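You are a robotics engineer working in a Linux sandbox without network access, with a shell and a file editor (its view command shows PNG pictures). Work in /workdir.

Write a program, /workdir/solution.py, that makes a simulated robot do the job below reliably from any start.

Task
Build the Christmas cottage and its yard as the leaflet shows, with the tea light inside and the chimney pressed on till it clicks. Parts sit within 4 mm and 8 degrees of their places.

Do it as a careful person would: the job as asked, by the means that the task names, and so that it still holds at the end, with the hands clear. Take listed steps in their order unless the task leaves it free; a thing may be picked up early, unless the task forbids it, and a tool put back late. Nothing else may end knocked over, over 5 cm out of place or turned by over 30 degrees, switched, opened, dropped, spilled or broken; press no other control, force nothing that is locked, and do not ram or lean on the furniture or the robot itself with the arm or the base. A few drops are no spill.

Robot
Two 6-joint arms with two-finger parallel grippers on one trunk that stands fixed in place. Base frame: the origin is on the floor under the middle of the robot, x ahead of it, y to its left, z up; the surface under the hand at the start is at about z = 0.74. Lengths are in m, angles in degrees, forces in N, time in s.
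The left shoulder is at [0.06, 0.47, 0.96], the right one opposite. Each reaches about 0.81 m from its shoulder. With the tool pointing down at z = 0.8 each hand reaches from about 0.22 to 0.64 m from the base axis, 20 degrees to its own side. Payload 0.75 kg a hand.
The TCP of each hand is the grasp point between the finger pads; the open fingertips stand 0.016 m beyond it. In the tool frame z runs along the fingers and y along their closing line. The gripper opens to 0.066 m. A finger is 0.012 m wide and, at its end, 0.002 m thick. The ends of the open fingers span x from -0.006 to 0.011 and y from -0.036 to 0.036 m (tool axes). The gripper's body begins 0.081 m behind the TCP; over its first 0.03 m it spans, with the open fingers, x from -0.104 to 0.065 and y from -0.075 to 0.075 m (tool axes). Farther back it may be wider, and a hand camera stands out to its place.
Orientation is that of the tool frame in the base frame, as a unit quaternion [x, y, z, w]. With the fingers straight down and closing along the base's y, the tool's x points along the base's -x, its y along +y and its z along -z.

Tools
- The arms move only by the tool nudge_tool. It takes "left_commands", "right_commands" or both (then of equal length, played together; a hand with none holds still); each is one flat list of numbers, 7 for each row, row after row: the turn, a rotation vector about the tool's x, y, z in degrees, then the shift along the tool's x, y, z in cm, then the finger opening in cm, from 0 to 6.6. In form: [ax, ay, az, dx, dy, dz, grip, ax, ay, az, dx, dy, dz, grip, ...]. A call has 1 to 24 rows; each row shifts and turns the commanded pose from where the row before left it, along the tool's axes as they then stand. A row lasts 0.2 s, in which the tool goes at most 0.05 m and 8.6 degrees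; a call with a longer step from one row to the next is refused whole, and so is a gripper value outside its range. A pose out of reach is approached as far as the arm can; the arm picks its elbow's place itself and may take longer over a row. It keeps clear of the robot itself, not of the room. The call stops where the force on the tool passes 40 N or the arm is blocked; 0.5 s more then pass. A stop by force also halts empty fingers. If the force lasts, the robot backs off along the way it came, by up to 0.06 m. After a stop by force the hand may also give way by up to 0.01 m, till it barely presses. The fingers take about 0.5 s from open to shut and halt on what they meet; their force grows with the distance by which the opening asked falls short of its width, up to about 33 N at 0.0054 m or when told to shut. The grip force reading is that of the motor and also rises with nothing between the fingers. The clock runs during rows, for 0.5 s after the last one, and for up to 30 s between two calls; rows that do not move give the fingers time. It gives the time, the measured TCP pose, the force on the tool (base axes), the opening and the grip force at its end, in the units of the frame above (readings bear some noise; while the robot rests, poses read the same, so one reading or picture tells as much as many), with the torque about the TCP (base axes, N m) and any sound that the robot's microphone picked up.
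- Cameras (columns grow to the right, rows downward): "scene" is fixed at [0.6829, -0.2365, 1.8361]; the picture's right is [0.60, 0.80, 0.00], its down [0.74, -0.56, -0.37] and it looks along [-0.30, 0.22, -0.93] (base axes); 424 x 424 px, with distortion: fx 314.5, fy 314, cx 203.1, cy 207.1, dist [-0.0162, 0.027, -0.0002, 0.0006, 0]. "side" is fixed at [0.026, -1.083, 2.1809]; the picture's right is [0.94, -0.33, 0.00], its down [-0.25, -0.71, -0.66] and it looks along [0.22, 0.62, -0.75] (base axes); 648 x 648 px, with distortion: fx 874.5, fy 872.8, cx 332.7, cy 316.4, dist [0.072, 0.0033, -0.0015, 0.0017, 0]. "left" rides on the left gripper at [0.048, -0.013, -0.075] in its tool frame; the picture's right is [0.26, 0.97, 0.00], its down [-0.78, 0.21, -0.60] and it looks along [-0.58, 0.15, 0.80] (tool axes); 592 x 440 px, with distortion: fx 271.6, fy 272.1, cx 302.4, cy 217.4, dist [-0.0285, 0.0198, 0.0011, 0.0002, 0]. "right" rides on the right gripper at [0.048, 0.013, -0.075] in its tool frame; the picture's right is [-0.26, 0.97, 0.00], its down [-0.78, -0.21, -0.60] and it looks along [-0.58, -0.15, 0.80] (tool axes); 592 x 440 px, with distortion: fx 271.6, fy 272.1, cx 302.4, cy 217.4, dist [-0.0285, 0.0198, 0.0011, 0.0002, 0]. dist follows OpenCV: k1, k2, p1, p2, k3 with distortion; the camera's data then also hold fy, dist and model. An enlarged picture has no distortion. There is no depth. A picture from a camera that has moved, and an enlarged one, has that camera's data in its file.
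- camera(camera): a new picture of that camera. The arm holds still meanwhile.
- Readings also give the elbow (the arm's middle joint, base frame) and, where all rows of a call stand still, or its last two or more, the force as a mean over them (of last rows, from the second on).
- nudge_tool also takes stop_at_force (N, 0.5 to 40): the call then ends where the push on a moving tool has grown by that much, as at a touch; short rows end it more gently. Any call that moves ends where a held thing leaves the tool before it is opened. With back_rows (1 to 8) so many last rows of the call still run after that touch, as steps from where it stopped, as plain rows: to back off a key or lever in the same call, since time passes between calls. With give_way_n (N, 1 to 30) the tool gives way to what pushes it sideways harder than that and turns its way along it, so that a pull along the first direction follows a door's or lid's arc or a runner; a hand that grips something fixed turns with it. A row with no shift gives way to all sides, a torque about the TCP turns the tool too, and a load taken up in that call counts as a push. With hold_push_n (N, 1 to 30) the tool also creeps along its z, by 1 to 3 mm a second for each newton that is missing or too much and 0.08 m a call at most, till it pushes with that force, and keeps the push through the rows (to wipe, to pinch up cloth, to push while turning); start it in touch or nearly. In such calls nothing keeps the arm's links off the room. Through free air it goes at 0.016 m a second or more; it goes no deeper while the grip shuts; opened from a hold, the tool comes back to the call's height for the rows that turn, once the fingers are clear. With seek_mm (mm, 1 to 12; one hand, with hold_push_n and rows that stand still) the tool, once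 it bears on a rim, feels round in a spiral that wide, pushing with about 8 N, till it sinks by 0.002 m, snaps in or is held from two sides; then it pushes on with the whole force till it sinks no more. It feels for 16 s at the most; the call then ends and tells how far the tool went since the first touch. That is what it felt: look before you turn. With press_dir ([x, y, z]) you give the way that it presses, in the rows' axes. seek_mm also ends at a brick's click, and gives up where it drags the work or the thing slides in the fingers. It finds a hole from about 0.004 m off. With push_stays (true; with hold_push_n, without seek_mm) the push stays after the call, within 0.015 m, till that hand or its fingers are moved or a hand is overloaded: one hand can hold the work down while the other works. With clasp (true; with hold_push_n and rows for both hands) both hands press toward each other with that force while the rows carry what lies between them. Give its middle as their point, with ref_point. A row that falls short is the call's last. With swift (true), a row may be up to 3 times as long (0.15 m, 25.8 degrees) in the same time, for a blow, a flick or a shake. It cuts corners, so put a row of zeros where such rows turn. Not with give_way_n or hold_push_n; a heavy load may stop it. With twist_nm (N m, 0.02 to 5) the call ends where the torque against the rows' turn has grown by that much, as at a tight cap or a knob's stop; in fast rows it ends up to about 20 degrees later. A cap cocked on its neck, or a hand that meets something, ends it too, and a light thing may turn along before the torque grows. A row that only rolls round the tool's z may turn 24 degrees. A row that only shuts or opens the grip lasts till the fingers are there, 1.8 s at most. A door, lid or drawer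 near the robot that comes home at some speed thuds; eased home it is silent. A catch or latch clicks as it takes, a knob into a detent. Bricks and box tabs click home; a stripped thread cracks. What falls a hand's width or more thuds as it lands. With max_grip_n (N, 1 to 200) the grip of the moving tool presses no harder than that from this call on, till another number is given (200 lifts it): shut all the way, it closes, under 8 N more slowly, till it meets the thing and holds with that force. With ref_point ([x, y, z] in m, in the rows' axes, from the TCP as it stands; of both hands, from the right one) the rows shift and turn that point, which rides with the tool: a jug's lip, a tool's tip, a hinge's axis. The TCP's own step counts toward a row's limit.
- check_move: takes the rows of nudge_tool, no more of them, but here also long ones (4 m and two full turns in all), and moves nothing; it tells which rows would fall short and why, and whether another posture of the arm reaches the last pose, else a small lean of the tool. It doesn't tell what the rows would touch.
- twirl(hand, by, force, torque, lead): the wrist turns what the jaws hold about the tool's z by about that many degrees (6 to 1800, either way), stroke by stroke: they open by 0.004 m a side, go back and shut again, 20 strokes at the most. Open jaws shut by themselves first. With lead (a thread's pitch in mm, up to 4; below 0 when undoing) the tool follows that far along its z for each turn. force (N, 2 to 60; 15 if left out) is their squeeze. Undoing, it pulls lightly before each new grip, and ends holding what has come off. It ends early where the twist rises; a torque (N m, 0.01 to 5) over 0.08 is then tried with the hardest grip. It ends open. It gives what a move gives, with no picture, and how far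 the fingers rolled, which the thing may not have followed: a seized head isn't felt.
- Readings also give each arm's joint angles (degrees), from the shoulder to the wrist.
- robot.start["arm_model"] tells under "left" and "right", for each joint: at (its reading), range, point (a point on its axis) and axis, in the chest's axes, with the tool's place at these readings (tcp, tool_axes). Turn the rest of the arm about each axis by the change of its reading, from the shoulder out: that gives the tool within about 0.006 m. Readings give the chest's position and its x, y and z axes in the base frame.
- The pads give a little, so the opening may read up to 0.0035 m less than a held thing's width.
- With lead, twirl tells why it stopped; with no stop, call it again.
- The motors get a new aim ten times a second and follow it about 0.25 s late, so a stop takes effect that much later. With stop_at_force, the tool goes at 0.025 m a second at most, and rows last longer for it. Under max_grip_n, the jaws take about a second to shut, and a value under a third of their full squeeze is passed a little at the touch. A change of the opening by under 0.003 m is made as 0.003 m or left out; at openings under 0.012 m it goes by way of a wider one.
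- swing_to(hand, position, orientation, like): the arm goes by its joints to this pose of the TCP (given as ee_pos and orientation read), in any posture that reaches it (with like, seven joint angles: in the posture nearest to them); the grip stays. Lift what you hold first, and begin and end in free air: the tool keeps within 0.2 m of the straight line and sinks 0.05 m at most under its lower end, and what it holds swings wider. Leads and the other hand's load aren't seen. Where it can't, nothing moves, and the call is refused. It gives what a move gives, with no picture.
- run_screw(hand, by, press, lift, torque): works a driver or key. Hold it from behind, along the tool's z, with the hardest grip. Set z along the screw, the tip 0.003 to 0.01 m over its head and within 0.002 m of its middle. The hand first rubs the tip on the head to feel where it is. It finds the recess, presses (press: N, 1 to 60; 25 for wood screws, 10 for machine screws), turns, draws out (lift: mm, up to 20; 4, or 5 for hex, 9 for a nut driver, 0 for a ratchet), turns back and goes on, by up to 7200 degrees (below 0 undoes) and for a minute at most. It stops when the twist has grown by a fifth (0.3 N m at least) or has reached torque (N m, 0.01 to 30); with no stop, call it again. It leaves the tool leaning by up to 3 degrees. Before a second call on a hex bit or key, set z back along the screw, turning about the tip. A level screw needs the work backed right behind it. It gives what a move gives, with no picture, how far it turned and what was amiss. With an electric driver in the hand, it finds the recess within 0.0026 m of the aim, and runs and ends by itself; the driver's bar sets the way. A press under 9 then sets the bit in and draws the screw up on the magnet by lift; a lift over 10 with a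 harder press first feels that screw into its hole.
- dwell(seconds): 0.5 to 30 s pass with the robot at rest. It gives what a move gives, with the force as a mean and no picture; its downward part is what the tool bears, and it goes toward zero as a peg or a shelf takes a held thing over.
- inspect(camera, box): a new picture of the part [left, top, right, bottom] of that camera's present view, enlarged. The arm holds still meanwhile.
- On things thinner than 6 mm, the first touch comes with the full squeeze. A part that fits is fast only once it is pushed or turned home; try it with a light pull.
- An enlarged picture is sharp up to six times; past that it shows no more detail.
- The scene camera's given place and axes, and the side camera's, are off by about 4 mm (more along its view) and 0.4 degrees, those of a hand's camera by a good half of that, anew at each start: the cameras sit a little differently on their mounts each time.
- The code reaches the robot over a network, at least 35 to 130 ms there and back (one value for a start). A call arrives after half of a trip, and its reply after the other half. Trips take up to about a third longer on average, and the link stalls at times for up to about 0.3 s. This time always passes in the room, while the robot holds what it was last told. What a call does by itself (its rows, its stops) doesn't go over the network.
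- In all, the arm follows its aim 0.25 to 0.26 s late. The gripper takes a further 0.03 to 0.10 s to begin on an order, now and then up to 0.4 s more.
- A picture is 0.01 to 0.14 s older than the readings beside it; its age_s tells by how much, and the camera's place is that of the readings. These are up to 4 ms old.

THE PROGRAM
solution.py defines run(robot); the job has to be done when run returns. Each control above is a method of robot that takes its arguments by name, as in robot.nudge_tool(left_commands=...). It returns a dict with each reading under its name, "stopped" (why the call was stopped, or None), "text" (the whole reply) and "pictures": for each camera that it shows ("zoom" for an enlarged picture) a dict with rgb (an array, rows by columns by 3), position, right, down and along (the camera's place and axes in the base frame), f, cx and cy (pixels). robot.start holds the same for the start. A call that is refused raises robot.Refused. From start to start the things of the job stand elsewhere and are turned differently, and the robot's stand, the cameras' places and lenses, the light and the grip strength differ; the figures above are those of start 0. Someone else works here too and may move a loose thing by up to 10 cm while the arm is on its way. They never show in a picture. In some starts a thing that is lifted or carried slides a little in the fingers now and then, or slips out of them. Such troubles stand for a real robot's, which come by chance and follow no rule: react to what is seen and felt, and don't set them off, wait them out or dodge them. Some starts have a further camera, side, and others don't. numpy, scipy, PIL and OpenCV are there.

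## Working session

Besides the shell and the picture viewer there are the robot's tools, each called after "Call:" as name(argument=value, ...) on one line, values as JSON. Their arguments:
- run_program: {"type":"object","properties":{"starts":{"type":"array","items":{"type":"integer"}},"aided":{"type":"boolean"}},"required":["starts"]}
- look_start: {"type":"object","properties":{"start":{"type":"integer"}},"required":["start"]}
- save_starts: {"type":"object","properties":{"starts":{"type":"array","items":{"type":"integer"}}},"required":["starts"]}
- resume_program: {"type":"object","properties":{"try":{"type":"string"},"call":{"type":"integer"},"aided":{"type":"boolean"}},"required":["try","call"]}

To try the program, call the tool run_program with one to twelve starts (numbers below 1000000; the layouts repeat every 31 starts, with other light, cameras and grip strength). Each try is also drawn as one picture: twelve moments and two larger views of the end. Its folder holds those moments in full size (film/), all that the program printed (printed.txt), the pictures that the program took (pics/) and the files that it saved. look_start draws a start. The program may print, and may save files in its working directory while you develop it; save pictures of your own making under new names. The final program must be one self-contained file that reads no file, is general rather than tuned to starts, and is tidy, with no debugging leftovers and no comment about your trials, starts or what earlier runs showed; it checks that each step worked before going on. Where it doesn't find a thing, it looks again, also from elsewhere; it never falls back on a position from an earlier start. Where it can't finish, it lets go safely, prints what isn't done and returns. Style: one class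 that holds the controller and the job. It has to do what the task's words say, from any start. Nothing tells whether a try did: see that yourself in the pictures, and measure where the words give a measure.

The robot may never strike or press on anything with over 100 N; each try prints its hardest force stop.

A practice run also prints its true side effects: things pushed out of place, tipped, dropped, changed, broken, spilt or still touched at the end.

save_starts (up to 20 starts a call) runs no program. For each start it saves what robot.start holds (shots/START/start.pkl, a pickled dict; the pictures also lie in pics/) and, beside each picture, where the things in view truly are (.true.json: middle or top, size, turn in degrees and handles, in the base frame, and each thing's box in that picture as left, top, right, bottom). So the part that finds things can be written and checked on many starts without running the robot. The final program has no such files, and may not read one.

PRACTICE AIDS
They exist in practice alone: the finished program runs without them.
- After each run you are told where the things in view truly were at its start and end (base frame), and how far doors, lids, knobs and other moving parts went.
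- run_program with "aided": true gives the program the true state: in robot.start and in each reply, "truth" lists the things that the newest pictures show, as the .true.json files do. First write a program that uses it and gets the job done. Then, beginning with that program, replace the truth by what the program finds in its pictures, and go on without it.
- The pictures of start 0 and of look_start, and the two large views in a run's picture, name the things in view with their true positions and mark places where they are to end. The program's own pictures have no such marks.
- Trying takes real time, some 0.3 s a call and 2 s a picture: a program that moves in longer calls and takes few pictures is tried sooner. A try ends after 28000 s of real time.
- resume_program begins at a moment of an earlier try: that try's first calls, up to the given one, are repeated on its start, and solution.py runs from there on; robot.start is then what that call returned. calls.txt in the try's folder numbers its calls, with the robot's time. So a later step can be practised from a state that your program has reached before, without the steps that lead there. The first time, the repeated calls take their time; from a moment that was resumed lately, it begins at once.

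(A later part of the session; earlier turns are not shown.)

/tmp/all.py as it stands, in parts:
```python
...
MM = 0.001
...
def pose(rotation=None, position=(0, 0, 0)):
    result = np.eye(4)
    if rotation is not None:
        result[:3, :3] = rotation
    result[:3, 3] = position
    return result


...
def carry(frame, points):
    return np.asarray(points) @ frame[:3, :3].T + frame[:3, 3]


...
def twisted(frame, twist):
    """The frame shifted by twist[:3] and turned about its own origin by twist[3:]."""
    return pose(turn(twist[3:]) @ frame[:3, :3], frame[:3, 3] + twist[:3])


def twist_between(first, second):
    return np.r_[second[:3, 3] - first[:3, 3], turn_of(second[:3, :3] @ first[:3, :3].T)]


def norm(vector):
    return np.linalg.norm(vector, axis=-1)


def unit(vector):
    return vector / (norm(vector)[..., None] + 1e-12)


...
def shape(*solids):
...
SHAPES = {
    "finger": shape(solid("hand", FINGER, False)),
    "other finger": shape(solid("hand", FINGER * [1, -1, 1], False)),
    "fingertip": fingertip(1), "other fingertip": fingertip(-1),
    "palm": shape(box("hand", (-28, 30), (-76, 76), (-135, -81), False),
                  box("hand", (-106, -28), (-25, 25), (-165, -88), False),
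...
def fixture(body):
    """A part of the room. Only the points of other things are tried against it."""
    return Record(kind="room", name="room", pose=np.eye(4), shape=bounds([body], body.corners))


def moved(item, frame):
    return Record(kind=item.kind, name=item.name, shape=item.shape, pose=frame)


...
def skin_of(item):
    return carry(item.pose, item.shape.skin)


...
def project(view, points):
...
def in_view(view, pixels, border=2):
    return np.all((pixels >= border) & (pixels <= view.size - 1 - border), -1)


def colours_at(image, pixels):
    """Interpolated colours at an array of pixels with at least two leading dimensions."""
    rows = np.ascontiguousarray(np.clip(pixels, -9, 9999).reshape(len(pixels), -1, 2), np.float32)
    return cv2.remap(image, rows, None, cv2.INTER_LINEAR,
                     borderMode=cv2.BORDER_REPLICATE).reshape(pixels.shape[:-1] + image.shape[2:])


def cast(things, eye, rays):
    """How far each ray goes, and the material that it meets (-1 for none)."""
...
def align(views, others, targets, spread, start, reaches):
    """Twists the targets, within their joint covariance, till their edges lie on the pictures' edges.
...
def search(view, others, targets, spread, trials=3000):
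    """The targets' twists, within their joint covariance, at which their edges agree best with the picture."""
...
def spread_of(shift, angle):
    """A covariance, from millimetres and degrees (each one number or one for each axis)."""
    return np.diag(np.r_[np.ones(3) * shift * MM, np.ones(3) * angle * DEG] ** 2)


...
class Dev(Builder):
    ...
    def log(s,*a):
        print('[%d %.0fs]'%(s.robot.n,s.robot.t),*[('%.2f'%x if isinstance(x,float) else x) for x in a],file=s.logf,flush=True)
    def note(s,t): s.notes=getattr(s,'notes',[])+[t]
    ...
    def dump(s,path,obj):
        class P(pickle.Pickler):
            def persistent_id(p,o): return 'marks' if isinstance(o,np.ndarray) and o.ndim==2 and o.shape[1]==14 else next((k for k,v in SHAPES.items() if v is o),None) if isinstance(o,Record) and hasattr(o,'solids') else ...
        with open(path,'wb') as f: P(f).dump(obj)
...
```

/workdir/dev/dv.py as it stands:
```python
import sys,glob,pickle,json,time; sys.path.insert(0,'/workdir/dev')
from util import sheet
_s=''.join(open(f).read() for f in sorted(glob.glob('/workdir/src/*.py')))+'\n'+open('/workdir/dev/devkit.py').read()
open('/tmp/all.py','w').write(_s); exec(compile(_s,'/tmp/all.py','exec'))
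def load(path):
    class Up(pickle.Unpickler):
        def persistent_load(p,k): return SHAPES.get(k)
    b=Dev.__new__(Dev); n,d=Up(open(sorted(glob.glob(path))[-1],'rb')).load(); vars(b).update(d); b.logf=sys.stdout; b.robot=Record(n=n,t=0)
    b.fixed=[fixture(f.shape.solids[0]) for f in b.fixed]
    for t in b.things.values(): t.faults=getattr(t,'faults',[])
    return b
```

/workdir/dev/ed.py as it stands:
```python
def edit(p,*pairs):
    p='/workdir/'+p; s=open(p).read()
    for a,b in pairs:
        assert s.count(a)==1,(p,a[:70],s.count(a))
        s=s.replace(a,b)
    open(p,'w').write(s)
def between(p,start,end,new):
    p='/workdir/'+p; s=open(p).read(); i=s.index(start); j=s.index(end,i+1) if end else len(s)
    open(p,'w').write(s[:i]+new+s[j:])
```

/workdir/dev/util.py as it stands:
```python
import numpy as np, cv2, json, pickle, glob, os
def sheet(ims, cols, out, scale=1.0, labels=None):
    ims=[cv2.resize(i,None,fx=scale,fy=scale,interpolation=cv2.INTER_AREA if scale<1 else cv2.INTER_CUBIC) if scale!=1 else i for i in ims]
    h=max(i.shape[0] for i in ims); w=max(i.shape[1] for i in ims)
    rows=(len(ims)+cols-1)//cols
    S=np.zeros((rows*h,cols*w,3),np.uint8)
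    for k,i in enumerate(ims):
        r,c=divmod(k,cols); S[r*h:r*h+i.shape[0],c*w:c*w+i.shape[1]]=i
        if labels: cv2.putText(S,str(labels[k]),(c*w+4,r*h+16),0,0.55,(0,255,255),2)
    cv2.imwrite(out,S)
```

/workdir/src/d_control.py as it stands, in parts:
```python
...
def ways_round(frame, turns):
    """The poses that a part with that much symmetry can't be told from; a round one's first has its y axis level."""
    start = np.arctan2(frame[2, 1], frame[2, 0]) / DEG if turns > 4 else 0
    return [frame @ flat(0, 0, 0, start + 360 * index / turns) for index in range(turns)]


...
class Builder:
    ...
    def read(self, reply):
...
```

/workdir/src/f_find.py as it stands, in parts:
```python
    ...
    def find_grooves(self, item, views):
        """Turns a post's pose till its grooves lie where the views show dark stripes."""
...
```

```bash
cd /workdir; for s in 0 6 13; do grep -B2 "RESULT post 2" runs/042_start$s/log.txt | cut -c1-140; done; cat > dev/t100.py <<'E'
from dv import *
import re
def ld(p):
    class Up(pickle.Unpickler):
        def persistent_load(p,k): return SHAPES.get(k)
    r=Up(open(p,'rb')).load(); r.view.rgb=cv2.imdecode(r.view.rgb,1).astype(np.float32); r.fixed=[fixture(f.shape.solids[0]) for f in r.fixed]; return r
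def cases(pat):
    for d in sorted(glob.glob('/workdir/runs/'+pat)):
        L=open(d+'/log.txt').read().split('\n')
        for i,l in enumerate(L):
            m=re.search(r'RESULT (post \d)',l)
            if m:
                ks=[int(x) for q in L[max(i-2,0):i] for x in re.findall(r'see#(\d+)',q)]
                ps=[d+'/see/%03d.pkl'%k for k in ks if os.path.exists(d+'/see/%03d.pkl'%k)]
                if ps: yield d.split('/')[-1],m.group(1),ps
if __name__=='__main__':
    ims=[]
    for s in (0,6,13):
        for d,n,ps in cases('042_start%d'%s):
            if n in('post 2',):
                for p in ps:
                    r=ld(p); px=project(r.view,skin_of(r.things[n])); a=np.maximum(px.min(0)-15,0).astype(int); b=(px.max(0)+15).astype(int)
                    im=r.view.rgb[a[1]:b[1],a[0]:b[0],::-1]; ims.append(cv2.resize(np.clip(im*1.3,0,255).astype(np.uint8),None,fx=420/im.shape[0],fy=420/im.shape[0])[:420])
    cv2.imwrite('/workdir/v/g.png',np.hstack([np.pad(i,((0,420-i.shape[0]),(0,3),(0,0))) for i in ims]))
E
cd dev; export OMP_NUM_THREADS=1; python t100.py; cd ..; dev/show v/g2.png 1 300 runs/042_start0/see/pin052.jpg runs/042_start6/see/pin048.jpg runs/042_start13/see/pin048.jpg
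```

```text
[217 382s]   see#67 l sur 2.4 base:518/602(0.3) boar:137/159(0.4) fenc2:5/12(0.4) rack:58/58(0.1) post2:122/154(2.3) 
[217 382s]   see#68 r sur 4.6 base:399/400(0.6) rack:92/95(0.8) post2:208/220(2.6) 
[217 382s] RESULT post 2 [ 0.29  0.19 -0.6   0.08  0.02  0.41]
[194 341s]   see#59 r sur 1.4 base:519/598(0.4) rack:113/124(0.2) post2:146/160(1.5) 
[194 341s]   see#60 l sur 3.1 base:425/490(1.0) boar:45/45(1.2) post2:189/216(1.5) 
[194 341s] RESULT post 2 [ 0.15  0.03 -0.16  0.01 -0.05 -0.52]
[203 371s]   see#61 l sur 2.3 base:601/672(0.2) boar:94/96(0.1) post2:105/117(2.8) 
[203 371s]   see#62 r sur 3.6 base:539/588(0.3) boar:34/34(0.3) post2:212/235(3.0) 
[203 371s] RESULT post 2 [ 0.07 -0.14 -0.1  -0.11 -0.18 -1.24]
```

View /workdir/v/g.png

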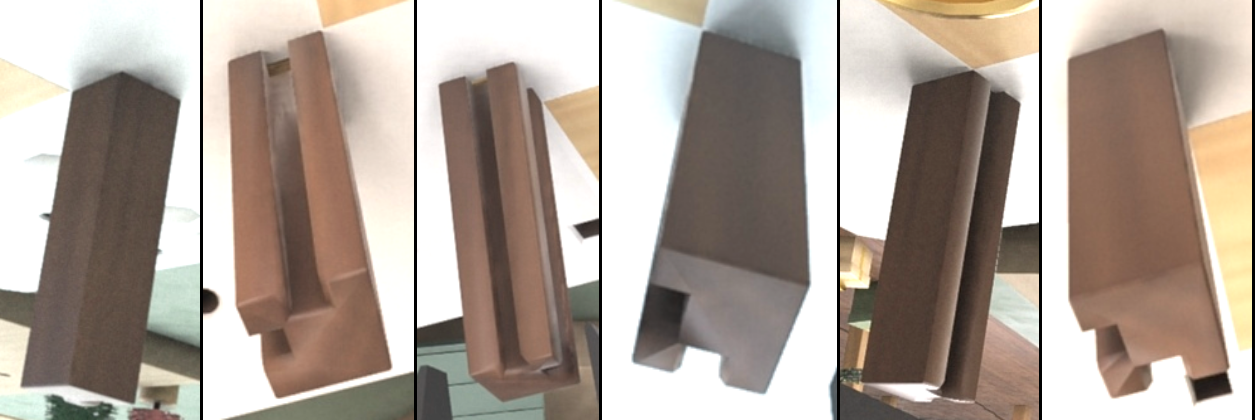

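View /workdir/v/g2.png

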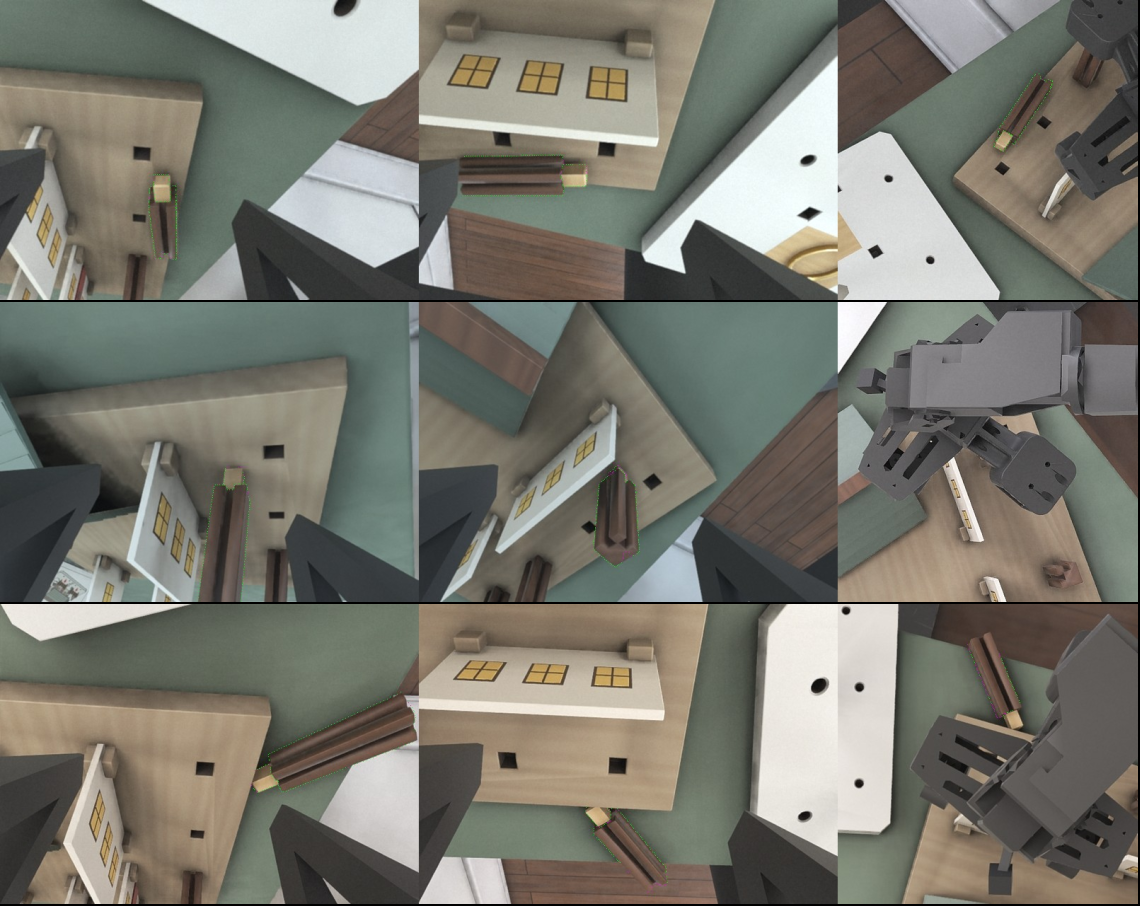

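```bash
cd /workdir; sed -n '/^def outline/,/^def evidence/p' src/c_vision.py; grep -n "def colours_at" -A8 src/c_vision.py
```

```text
def outline(view, things, targets, spacing=4.0):
    """Points on the targets' visible edges, with the colours to be expected on their two sides."""
    eye, found = view.pose[:3, 3], []
    for index, item in enumerate(targets):
        model = item.shape
        sight = carry(inverse(item.pose), eye) - model.points
        front = [(face * sight).sum(1) > 0 for face in model.faces]
        seen = model.length * norm(np.cross(model.along, unit(sight))) * view.focal[0] / norm(sight)
        keep = (front[0] != front[1]) & (model.lot * spacing < seen)
        found.append(np.c_[carry(item.pose, model.points[keep]), model.along[keep] @ item.pose[:3, :3].T,
                           model.material[keep], np.full(keep.sum(), index)])
    found = np.vstack(found)
    found = found[in_view(view, project(view, found[:, :3]), 4) & ((found[:, :3] - eye) @ view.pose[:3, 2] > 0.02)]
    points, own = found[:, :3], found[:, 6].astype(int)
    distance, rays = norm(points - eye), unit(points - eye)
    across = unit(np.cross(rays, found[:, 3:6]))
    step = 1.2 / view.focal[0] * across
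    depth, material = cast(things + view.hands, eye, unit(np.vstack([rays - step, rays + step, rays - 3 * step, rays + 3 * step, rays])))
    depth, material = depth.reshape(5, -1), material.reshape(5, -1)
    expected, unknown = PALETTE[material[:2]], material[:2] <= 0
    sampled = unknown | (np.sort(material[:2].T)[:, None] == ALIKE).all(2).any(1)
    if sampled.any():
        expected[sampled] = colours_at(view.rgb, project(view, eye + rays + [-6 * step, 6 * step]))[sampled]
    contrast = np.log(expected[1] + 20) - np.log(expected[0] + 20)
    below = project(view, points - 0.01 * Z)
    side, top = colours_at(view.rgb, np.array([below, 2 * project(view, points) - below])).sum(2) if len(points) else (0, 0)
    keep = ((material[:2] == own).any(0) & ((material[:4] > 0) | (depth[:4] > distance + 5 * MM)).all(0)
            & (norm(contrast) > 0.12 + 0.3 * unknown.any(0)) & (depth[4] > distance - 1.5 * MM)
            & ~(np.isin(material[:2], SHADED).any(0) & (side > 0.87 * top)))
    points = points - np.outer(own == MATERIAL["hole"], Z * 1.2 * MM)
    pixel = np.maximum(distance / view.focal[0], np.isin(own, BRISTLY) * MM)
    return Record(points=points[keep], across=across[keep], pixel=pixel[keep], contrast=contrast[keep],
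                  step=(expected[1] - expected[0])[keep], owner=found[keep, 7].astype(int), known=~sampled.any(0)[keep])


def edge_slopes(edges, targets, directions):
    """How far the targets' twists take each edge point along a direction of its own."""
    origins = np.array([item.pose[:3, 3] for item in targets])[edges.owner]
    slopes = np.zeros((len(origins), len(targets), 6))
    slopes[np.arange(len(origins)), edges.owner] = np.c_[directions, np.cross(edges.points - origins, directions)]
    return slopes.reshape(len(origins), 6 * len(targets))


def hue_of(colours):
    return colours - colours.mean(-1, keepdims=True)


def agreement(steps, contrast, strictness):
    """The part of each step of colour that goes the way of the contrast, less a share of the rest."""
    agreeing = (steps * unit(contrast)).sum(-1)
    return agreeing - strictness * np.sqrt(np.maximum((steps ** 2).sum(-1) - agreeing ** 2, 0))


def find_edges(view, edges, reach):
    """For each edge point: how many pixels across it the picture's edge lies, and how sure that is.

    An edge counts if it has the expected contrast, or else, as the light may undo that, the expected change of hue.
    """
    pixels = project(view, edges.points)
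    stride = project(view, edges.points + edges.across * edges.pixel[:, None]) - pixels
    sideways = stride[:, ::-1] * [1, -1]
    offsets = np.arange(-np.ceil(reach) - 4, np.ceil(reach) + 4.1, 0.5)
    grid = (pixels[:, None, None] + offsets[:, None, None] * stride[:, None, None]
            + np.array([-1.2, 0, 1.2])[:, None] * sideways[:, None, None])
    profile = colours_at(view.rgb, grid).mean(2)
    slope = 2 * ndimage.gaussian_filter1d(profile, 1.8, axis=1, order=1, mode="nearest")
    relative = slope / (ndimage.gaussian_filter1d(profile, 3, axis=1, mode="nearest") + 20)
    contrast = edges.contrast[:, None]
    hue = hue_of(contrast)
    strength = np.clip([agreement(relative, contrast, 0.4) / (0.14 * norm(contrast)),
                        (agreement(hue_of(relative), hue, 0.4) - 0.004) / (0.14 * norm(hue) + 0.01) * (norm(hue) > 0.05)], 0, 1)
    rise = np.array([(slope * unit(edges.step)[:, None]).sum(2), norm(slope + hue_of(slope))])
    peak = (rise >= np.roll(rise, 1, 2)) & (rise > np.roll(rise, -1, 2)) & (np.abs(offsets) <= reach)
    share = np.clip(rise / np.maximum((rise * peak).max(2, keepdims=True), 1e-6), 0, 1)
    strength[1] *= 0.7
    merit = peak * strength * np.sqrt(share) * np.exp(-(offsets / reach) ** 2)
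    way, rows = merit.max(2).argmax(0), np.arange(len(pixels))
    best = np.clip(merit[way, rows].argmax(1), 1, len(offsets) - 2)
    low, top, high = (rise[way, rows, best + shift] for shift in (-1, 0, 1))
    offset = offsets[best] + 0.25 * np.clip((high - low) / np.maximum(2 * top - low - high, 1e-6), -1, 1)
    return offset, strength[way, rows, best] ** 2 * (merit[way, rows, best] > 0.1) * in_view(view, pixels, 3)


def align(views, others, targets, spread, start, reaches):
    """Twists the targets, within their joint covariance, till their edges lie on the pictures' edges.

    Gives the twists, their new covariance, and for each target how many edge points were to be seen and found.
    """
    stiffness, change = linalg.block_diag(np.linalg.inv(spread), 1 / 0.3 ** 2), np.r_[start, 0]
    for reach in reaches:
        placed = [moved(item, twisted(item.pose, twist)) for item, twist in zip(targets, change[:-1].reshape(-1, 6))]
        rows = [np.zeros((0, len(change) + 3))]
        for view in views:
            edges = outline(view, others + placed, placed)
            if len(edges.points):
                slopes = edge_slopes(edges, placed, edges.across / edges.pixel[:, None])
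                offset, sure = find_edges(view, edges, reach)
                rows.append(np.c_[slopes, np.sign(edges.step.sum(1)), offset + slopes @ change[:-1], sure, edges.owner])
        rows = np.vstack(rows)
        slopes, (offset, sure, owner) = rows[:, :-3], rows[:, -3:].T
        for width in np.geomspace(reach, max(reach / 4, 1.0), 5):
            weight = sure / (1 + ((offset - slopes @ change) / width) ** 2) ** 2 / (1.5 * width) ** 2
            system = slopes.T @ (slopes * weight[:, None]) + stiffness
            change = np.linalg.solve(system, slopes.T @ (weight * offset))
    hits = (sure > 0.1) & (np.abs(offset - slopes @ change) < 1.6)
    seen, found = (np.bincount(owner.astype(int), weights, len(targets)) for weights in (None, hits))
    return Record(change=change[:-1], spread=np.linalg.inv(system)[:-1, :-1], seen=seen, found=found)


def search(view, others, targets, spread, trials=3000):
    """The targets' twists, within their joint covariance, at which their edges agree best with the picture."""
    edges = outline(view, others + targets, targets)
    if len(edges.points) < 6:
        return np.zeros(len(spread))
    chosen = np.flatnonzero(edges.known | (edges.known.sum() < 40))
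    edges = Record(**{name: values[chosen[::len(chosen) // 250 + 1]] for name, values in vars(edges).items()})
    root = np.linalg.cholesky(spread)
    slopes = edge_slopes(edges, targets, edges.across / edges.pixel[:, None]) @ root
    power, axes = np.linalg.eigh(slopes.T @ slopes / len(slopes))
    sizes = np.sqrt(np.maximum(power[-6:], 1e-9))
    axes, pixels = root @ axes[:, -6:] / sizes, project(view, edges.points)
    rates = np.stack([project(view, edges.points + MM * axis) - pixels for axis in np.eye(3)], -1) / MM
    drift = np.stack([edge_slopes(edges, targets, rates[:, row]) @ axes for row in (0, 1)], 1)
    stride = np.einsum("nij,nj->ni", rates, edges.across * edges.pixel[:, None])
    spans, best, step = 3 * sizes, np.zeros((1, 6)), np.inf
    while step > 2 and spans.max() > 3:
        step = 2.0
        while np.prod(2 * (spans // step) + 1) * len(best) > trials:
            step *= 1.1
        tries = (best[:, None] + lattice(*zip(np.eye(6) * step, (spans // step).astype(int)))).reshape(-1, 6)
        image = np.log(cv2.GaussianBlur(view.rgb, (0, 0), 0.7 * step) + 20)
        places = pixels + (drift @ tries.T).transpose(2, 0, 1)
        rise = colours_at(image, places + 1.2 * step * stride) - colours_at(image, places - 1.2 * step * stride)
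        scores = np.clip(agreement(rise, edges.contrast, 0.7) / (0.6 * norm(edges.contrast)), 0, 1).mean(1)
        best = tries[np.argsort(-scores * np.exp(-norm(tries / sizes) ** 2 / 80))[:4]]
        spans = np.minimum(spans, 0.7 * step)
    return axes @ best[0]


def lattice(*steps):
    """All sums of whole multiples of some twists, each given as (twist, greatest multiple)."""
    counts = np.meshgrid(*[np.arange(-count, count + 1) for _, count in steps])
    return sum(count.reshape(-1, 1) * np.asarray(twist) for count, (twist, _) in zip(counts, steps))


def spread_of(shift, angle):
    """A covariance, from millimetres and degrees (each one number or one for each axis)."""
    return np.diag(np.r_[np.ones(3) * shift * MM, np.ones(3) * angle * DEG] ** 2)


# ---------------------------------------------------------------- finding things by their colours

HUE_AXES = np.array([[0.333, 0.333, 0.333], [0.707, 0, -0.707], [-0.408, 0.816, -0.408]], np.float32)
BEARINGS = unit(Rotation.create_group("I").apply([0.3, 0.15, 1]))


def evidence(view, things, step=2):
29:def colours_at(image, pixels):
30-    """Interpolated colours at an array of pixels with at least two leading dimensions."""
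31-    rows = np.ascontiguousarray(np.clip(pixels, -9, 9999).reshape(len(pixels), -1, 2), np.float32)
32-    return cv2.remap(image, rows, None, cv2.INTER_LINEAR,
33-                     borderMode=cv2.BORDER_REPLICATE).reshape(pixels.shape[:-1] + image.shape[2:])
34-
35-
36-def cast(things, eye, rays):
37-    """How far each ray goes, and the material that it meets (-1 for none)."""
```

```bash
cd /workdir/dev; cat > t101.py <<'E'
from t100 import *
def faces(item,views,otherss):
    frames=ways_round(item.pose,4); out=[]
    stripes=np.array([[(9,y,z) for z in range(6,62,4)] for y in np.arange(-5.5,6,1)])*MM
    for index,(view,others,it) in product(range(4),zip(views,otherss,item.each)):
        fr=ways_round(it.pose,4)[index]
        eye,points=view.pose[:3,3],carry(fr,stripes); rays=(points-eye).reshape(-1,3); px=project(view,points)
        bare=((cast(others+view.hands,eye,unit(rays))[0]>norm(rays))&in_view(view,px.reshape(-1,2),2)).reshape(len(stripes),-1).all(0)
        prof=np.log(colours_at(view.rgb,px).sum(2)+1)
        facing=max(-unit(rays[rays.shape[0]//2])@fr[:3,0],0)
        lev=max(-unit(np.cross(fr[:3,2],np.cross(rays[rays.shape[0]//2],fr[:3,2])))@fr[:3,0],0)
        if facing>0 and bare.sum()>2: out.append((index,facing,lev,bare.sum(),np.ptp(np.median(prof[:,bare],1)),np.median(np.ptp(prof[:,bare],axis=0))))
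    return out
rows=[];E=[]
for d,n,ps in list(cases('04[0-2]_*'))+list(cases('038_*')):
    R=[ld(p) for p in ps]; views=[r.view for r in R]; oth=[[t for k,t in r.things.items() if k!=n]+r.fixed for r in R]
    item=R[-1].things[n]; item.each=[r.things[n] for r in R]
    f=faces(item,views,oth); rows+= [(d,n,*x) for x in f]
    sh=[]
    for k in range(4):
        fs=[align([v],o,[moved(i,ways_round(i.pose,4)[k])],spread_of(.5,.5),np.zeros(6),(2.5,)) for v,o,i in zip(views,oth,item.each)]
        sh.append((sum(x.found[0] for x in fs),sum(x.seen[0] for x in fs)))
    E.append((d,n,np.array(sh)))
pickle.dump((rows,E),open('/tmp/gr.pkl','wb'))
E
export OMP_NUM_THREADS=1; time python t101.py; cat > t102.py <<'E'
import pickle,numpy as np
np.set_printoptions(precision=2,suppress=True,linewidth=200)
rows,E=pickle.load(open('/tmp/gr.pkl','rb'))
bad={('042_start%d'%s,'post 2') for s in(0,6,13)}
A=np.array([r[2:] for r in rows if r[:2] not in bad],float)
for lo,hi in((0,.1),(.1,.2),(.2,.3),(.3,.5),(.5,.7),(.7,1)):
    for g in(1,0):
        m=(A[:,1]>=lo)&(A[:,1]<hi)&((A[:,0]<2)==g)
        if m.any(): print(lo,hi,'groove' if g else 'plain ',m.sum(),np.percentile(A[m,4],[0,5,25,50,75,95,100]),np.percentile(A[m,5],[0,5,25,50,75,95,100]))
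ok=0
for d,n,s in E:
    miss=s[:,1]-s[:,0]; k=miss.argmin()
    if k or (d,n) in bad: print(d,n,miss,s[0,1])
print(len(E))
E
python t102.py
```

```text
0 0.1 groove 70 [0.07 0.11 0.23 0.38 0.49 0.74 0.83] [0.11 0.19 0.3  0.4  0.55 0.79 0.89]
0 0.1 plain  26 [0.03 0.04 0.05 0.1  0.22 0.33 0.5 ] [0.06 0.08 0.1  0.13 0.26 0.37 0.48]
0.1 0.2 groove 3 [0.56 0.56 0.59 0.62 0.65 0.67 0.68] [0.58 0.58 0.59 0.6  0.64 0.67 0.68]
0.1 0.2 plain  6 [0.03 0.03 0.03 0.04 0.05 0.05 0.05] [0.04 0.05 0.05 0.06 0.06 0.07 0.08]
0.2 0.3 groove 79 [0.27 0.33 0.43 0.51 0.62 0.82 0.92] [0.39 0.46 0.51 0.58 0.68 0.84 0.94]
0.2 0.3 plain  36 [0.03 0.03 0.04 0.05 0.06 0.07 0.09] [0.05 0.06 0.06 0.08 0.08 0.1  0.12]
0.3 0.5 groove 71 [0.33 0.38 0.55 0.74 0.96 1.19 1.27] [0.42 0.46 0.55 0.73 0.96 1.18 1.28]
0.3 0.5 plain  22 [0.04 0.04 0.05 0.06 0.06 0.08 0.08] [0.07 0.07 0.08 0.08 0.1  0.11 0.13]
0.5 0.7 groove 25 [0.51 0.8  0.87 0.96 1.07 1.4  1.45] [0.54 0.8  0.87 0.98 1.11 1.42 1.46]
0.5 0.7 plain  19 [0.05 0.06 0.07 0.08 0.09 0.1  0.1 ] [0.07 0.07 0.09 0.09 0.1  0.13 0.13]
0.7 1 groove 49 [0.55 0.63 0.73 0.84 0.96 1.06 1.09] [0.59 0.67 0.75 0.87 1.03 1.13 1.16]
0.7 1 plain  49 [0.05 0.06 0.08 0.08 0.09 0.1  0.11] [0.08 0.08 0.09 0.1  0.11 0.12 0.15]
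040_start62 post 4 [15. 14. 19. 26.] 203.0
040_start76 post 4 [18. 17. 24. 30.] 259.0
041_start107 post 2 [12. 22. 24. 11.] 222.0
041_start71 post 2 [ 9. 20. 22.  8.] 248.0
042_start0 post 2 [28. 19. 36. 39.] 237.0
042_start13 post 2 [28. 33. 27. 25.] 222.0
042_start22 post 2 [36. 28. 44. 37.] 261.0
042_start6 post 2 [26. 12. 23. 38.] 261.0
042_start9 post 2 [13. 23. 29. 12.] 264.0
038_start112 post 1 [27. 37. 41. 25.] 254.0
038_start45 post 3 [19. 32. 35. 18.] 259.0
038_start45 post 4 [15.  8. 22. 26.] 237.0
127
real	0m9.976s
user	0m9.286s
sys	0m0.243s
```

```bash
cd /workdir; cat > /tmp/e1.py <<'E'
import sys; sys.path.insert(0,'/workdir/dev')
from ed import *
between('src/f_find.py','    def find_grooves','    def locate','''    def find_grooves(self, item, views):
        """Turns a post's pose, if the views clearly call for it, till its grooves lie on the faces that show stripes."""
        marks = np.array([[(9, y, z) for z in range(6, 62, 4)] for y in range(-5, 6)]) * MM
        others, scores = self.others(item), np.array([0.02, 0.02, -0.02, -0.02])
        for view in views:
            eye, change = view.pose[:3, 3], align([view], others, [item], spread_of(1.5, 1), np.zeros(6), (7, 4, 2.5)).change
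            for index, frame in enumerate(ways_round(twisted(item.pose, change), 4)):
                pixels, rays = project(view, carry(frame, marks)), carry(frame, marks).reshape(-1, 3) - eye
                bare = (cast(others + view.hands, eye, unit(rays))[0] > norm(rays)) & in_view(view, pixels.reshape(-1, 2), 2)
                striped = np.clip(np.ptp(np.log(colours_at(view.rgb, pixels).sum(2) + 1), axis=0) - 0.25, -0.15, 0.15)
                scores[index] += max(-unit(rays.mean(0)) @ frame[:3, 0], 0) ** 2 * striped @ bare.reshape(len(marks), -1).all(0)
        self.note("grooves %s" % scores)
        item.pose = ways_round(item.pose, 4)[np.argmax(scores + np.roll(scores, -1))]

''')
E
python /tmp/e1.py; grep -n "def find_grooves" -A18 src/f_find.py | tail -6; cd dev; cat > t103.py <<'E'
from t100 import *
n=0;W=[]
for d,name,ps in list(cases('04[0-2]_*'))+list(cases('03[0-9]_*')):
    try: R=[ld(p) for p in ps]
    except Exception as e: continue
    b=Dev.__new__(Dev); b.things=R[-1].things; b.fixed=R[-1].fixed; it=b.things[name]; before=it.pose; b.notes=[]
    b.find_grooves(it,[r.view for r in R]); n+=1
    sc=np.array(b.notes[0][9:-1].split(),float); W.append(min(sc[0]-sc[2],sc[1]-sc[3]))
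    if norm(twist_between(before,it.pose))>.1 or W[-1]<.035: print(d,name,(twist_between(before,it.pose)*U)[5].round(),b.notes)
print(n,np.percentile(W,[2,5,10,25,50,75]))
E
export OMP_NUM_THREADS=1; python t103.py
```

```text
182-
183-    def locate(self, item):
184-        """Finds a part unless its pose is known: first where it was, then all over the table."""
185-        wrong = []
186-        for index in range(len(OUTLOOKS) + 2):
187-            if not item.sure and item.pose[2, 3] > 0:
042_start0 post 2 90.0 ['grooves [-0.57  0.35 -0.02 -1.09]']
042_start13 post 2 -90.0 ['grooves [ 0.76 -0.93 -0.39 -0.02]']
042_start6 post 2 90.0 ['grooves [-0.29  0.14  1.41 -0.02]']
221 [0.05 0.07 0.13 0.22 0.38 0.51]
```

```bash
cd /workdir; f(){ awk "/===== $2/,/===== $3/" runs/042_start$1/log.txt | grep -v "see#\|hover\|touch\|press\|lower\|reply None\|doubt" | sed 's/ [0-9.]*\/[0-9.-]*\/[0-9.]*//3g' | cut -c1-150; }; echo == 0; f 0 snowman lamp | head -40; echo == 6; f 6 lamp "fence 1" | head -50
```

```text
== 0
[1299 1991s] ===== snowman 2237s real
[1299 1991s] PLAN snowman 10.2s none
[1299 1991s] PLAN snowman 8.1s start right 29/r0 0.12 end right 29/r0 0.57 STOP [419.   0. 760.] = 9.8
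[1299 1991s] PLAN snowman 7.7s start right 29/r0 0.15 end right 29/r0 0.57 STOP [419.   0. 760.] = 9.8
[1299 1991s] PLAN snowman 9.7s none
[1299 1991s] PLAN roof 0.5s start right 20/r1 0.10 end right 20/r1 0.06  = 0.3
[1299 1991s] ASIDE roof
[1299 1991s] PLAN roof 0.5s start right 20/r1 0.10 end right 20/r1 0.06  = 0.3
[1307 2034s] closed roof 13.20 14.00 [-0.06 -0.   -1.42 -0.    0.29 -0.  ]
[1309 2037s] PLAN roof 0.0s start right 20/r1 0.00 end right 20/r1 0.06  = 0.2
[1313 2046s]   seek#326 roof 0.52>0.55
[1319 2055s]   seek#328 roof 0.61>0.69
[1319 2055s] PLAN snowman 6.9s start right 29/r0 0.14 end right 29/r0 0.39 STOP [419.  -0. 760.] = 9.0
[1327 2077s] closed snowman 21.10 23.00 [ 0.93 -0.   -0.91  0.    0.21 -0.  ]
[1331 2090s] NOT held: DROP
[1333 2093s] TROUBLE the snowman slipped out of the fingers
[1341 2100s] PIN#332 snowman True [ 361.3  -126.28  754.91] tilt 97 0.57/1.40/0.86 0.35/1.40/0.05
[1341 2100s] PLAN snowman 3.5s none
[1341 2100s] PLAN snowman 3.7s start right -119/r0 1.94 end left 10/r2 0.02 meet 10/r2 2.1 = 11.6
[1341 2100s] PLAN snowman 3.4s none
[1341 2100s] PLAN lamp 4.2s start right 0/r0 0.00 end right 75/r1 0.13 meet 90/r2 0.1 = 11.8
[1341 2100s] ASIDE lamp
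[1341 2100s] PLAN lamp 4.2s start right 0/r0 0.00 end right 75/r1 0.13 meet 90/r2 0.1 = 11.8
[1349 2133s] closed lamp 15.50 19.00 [-0.01 -0.   -0.68 -0.   -0.17  0.  ]
[1351 2136s] PLAN lamp 3.5s start right 0/r0 0.00 end right 59/r1 0.15 meet -119/r2 0.0 = 12.3
[1364 2163s] closed lamp 4.30 5.40 [-0.34  0.   -0.34 -0.   -0.07  0.  ]
[1370 2166s] passed lamp
[1370 2166s] PLAN lamp 2.2s start left -120/r2 0.00 end right 59/r1 0.15 meet 59/r1 1.8 = 7.2
[1382 2188s] closed lamp 14.20 15.00 [-0.24  0.    0.08 -0.    0.04 -0.  ]
[1388 2192s] passed lamp
[1388 2192s] PLAN lamp 0.0s start right 59/r1 0.00 end right 59/r1 0.15  = 0.4
[1407 2220s] PIN#348 lamp True [ 439.45 -499.26  749.57] tilt 89 0.30/0.75/0.87 0.35/0.75/0.88
[1407 2220s] PLAN snowman 3.5s none
[1407 2220s] ASIDE snowman
[1407 2220s] PLAN snowman 0.9s start right -105/r0 3.23 end right -105/r0 0.31  = 4.9
[1416 2243s] closed snowman 20.50 23.00 [-0.05  0.   -0.58 -0.   -0.15  0.  ]
[1418 2246s] PLAN snowman 0.0s start right -105/r0 0.00 end right -105/r0 0.06  = 1.4
[1428 2260s]   seek#352 snowman 0.74>0.90 -> [ 0.38  0.83  3.32 -6.46  0.15  0.62]
[1437 2276s] PIN#356 snowman True [ 500.45 -477.55  755.26] tilt 97 0.63/2.27/0.80 0.15/0.55/0.42
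[1437 2276s] PLAN snowman 3.7s start right -105/r1 0.01 end left 10/r2 0.02 meet 10/r2 0.0 = 6.1
== 6
[1329 2077s] ===== lamp 2309s real
[1329 2077s] PLAN lamp 0.0s start right 10/r0 0.01 end right 10/r0 0.02  = 0.1
[1337 2091s] closed lamp 15.40 19.00 [-0.59 -0.   -1.49  0.    0.    0.  ]
[1340 2096s] NOT held: DROP
[1342 2099s] TROUBLE the lamp slipped out of the fingers
[1351 2114s] PIN#310 lamp False [ 448.61 -115.65  776.5 ] tilt 1 0.28/0.61/0.56 0.35/0.61/0.04
[1368 2144s] PIN#316 lamp False [ 384.25 -106.48  758.93] tilt 100 0.30/0.69/0.58 0.35/0.69/0.48
[1386 2177s] PIN#322 lamp False [307.15  53.68 770.08] tilt 87 0.22/0.16/0.29 0.23/0.15/0.17
[1417 2231s] PIN#334 lamp False [428.89 592.48 758.68] tilt 103 0.35/1000.00/0.01
[1432 2256s] PIN#340 lamp False [454.25 597.22 750.64] tilt 92 0.35/1000.00/0.00
[1440 2270s] TROUBLE the lamp can't be found
[1450 2287s] PIN#346 lamp False [481.09 599.42 773.19] tilt 128 0.35/1000.00/0.01
[1467 2318s] PIN#352 lamp False [ 378.63 -105.12  775.48] tilt 133 0.29/0.70/0.56 0.35/0.70/0.30
[1482 2342s] PIN#358 lamp False [297.39  32.54 770.05] tilt 91 0.11/0.02/0.20 0.44/0.02/0.00
[1513 2393s] PIN#370 lamp False [435.77 593.17 764.56] tilt 112 0.35/1000.00/0.00
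[1528 2417s] PIN#376 lamp False [328.52  74.13 771.99] tilt 83 0.17/0.03/0.00 0.39/0.02/0.00
[1535 2426s] TROUBLE the lamp can't be found
[1546 2450s] PIN#382 lamp False [468.02 593.24 764.21] tilt 112 0.35/1000.00/0.01
[1562 2477s] PIN#388 lamp False [327.55  40.76 779.12] tilt 71 0.19/0.12/0.33 0.21/0.11/0.25
[1578 2501s] PIN#394 lamp True [ 384.86 -107.37  748.24] tilt 89 0.28/0.66/0.57 0.35/0.66/0.56
[1578 2501s] PLAN lamp 20.4s none
[1578 2501s] PLAN lamp 21.7s none
[1578 2501s] ASIDE lamp
[1578 2501s] PLAN lamp 20.3s none
[1578 2501s] PLAN lamp 20.4s none
[1578 2501s] PLAN lamp 20.3s none
[1578 2501s] PLAN lamp 20.4s none
[1578 2501s] PLAN lamp 20.6s none
[1578 2501s] TROUBLE no grip gets hold of the lamp
[1588 2545s] PIN#397 lamp False [ 384.86 -107.37  748.24] tilt 89 0.30/0.69/0.56 0.11/0.11/0.20
[1605 2575s] PIN#403 lamp False [ 383.81 -106.75  757.75] tilt 102 0.29/0.68/0.57 0.35/0.68/0.46
[1621 2601s] PIN#409 lamp False [294.02  28.44 772.89] tilt 82 0.11/0.02/0.30 0.40/0.01/0.06
[1652 2652s] PIN#421 lamp False [457.53 599.33 744.83] tilt 75 0.35/1000.00/0.03
[1667 2678s] PIN#427 lamp False [422.02 599.57 760.29] tilt 106 0.35/1000.00/0.02
[1675 2692s] TROUBLE the lamp can't be found
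[1675 2692s] GAVE UP lamp the lamp can't be found
[1675 2692s] ===== fence 1 3072s real
```

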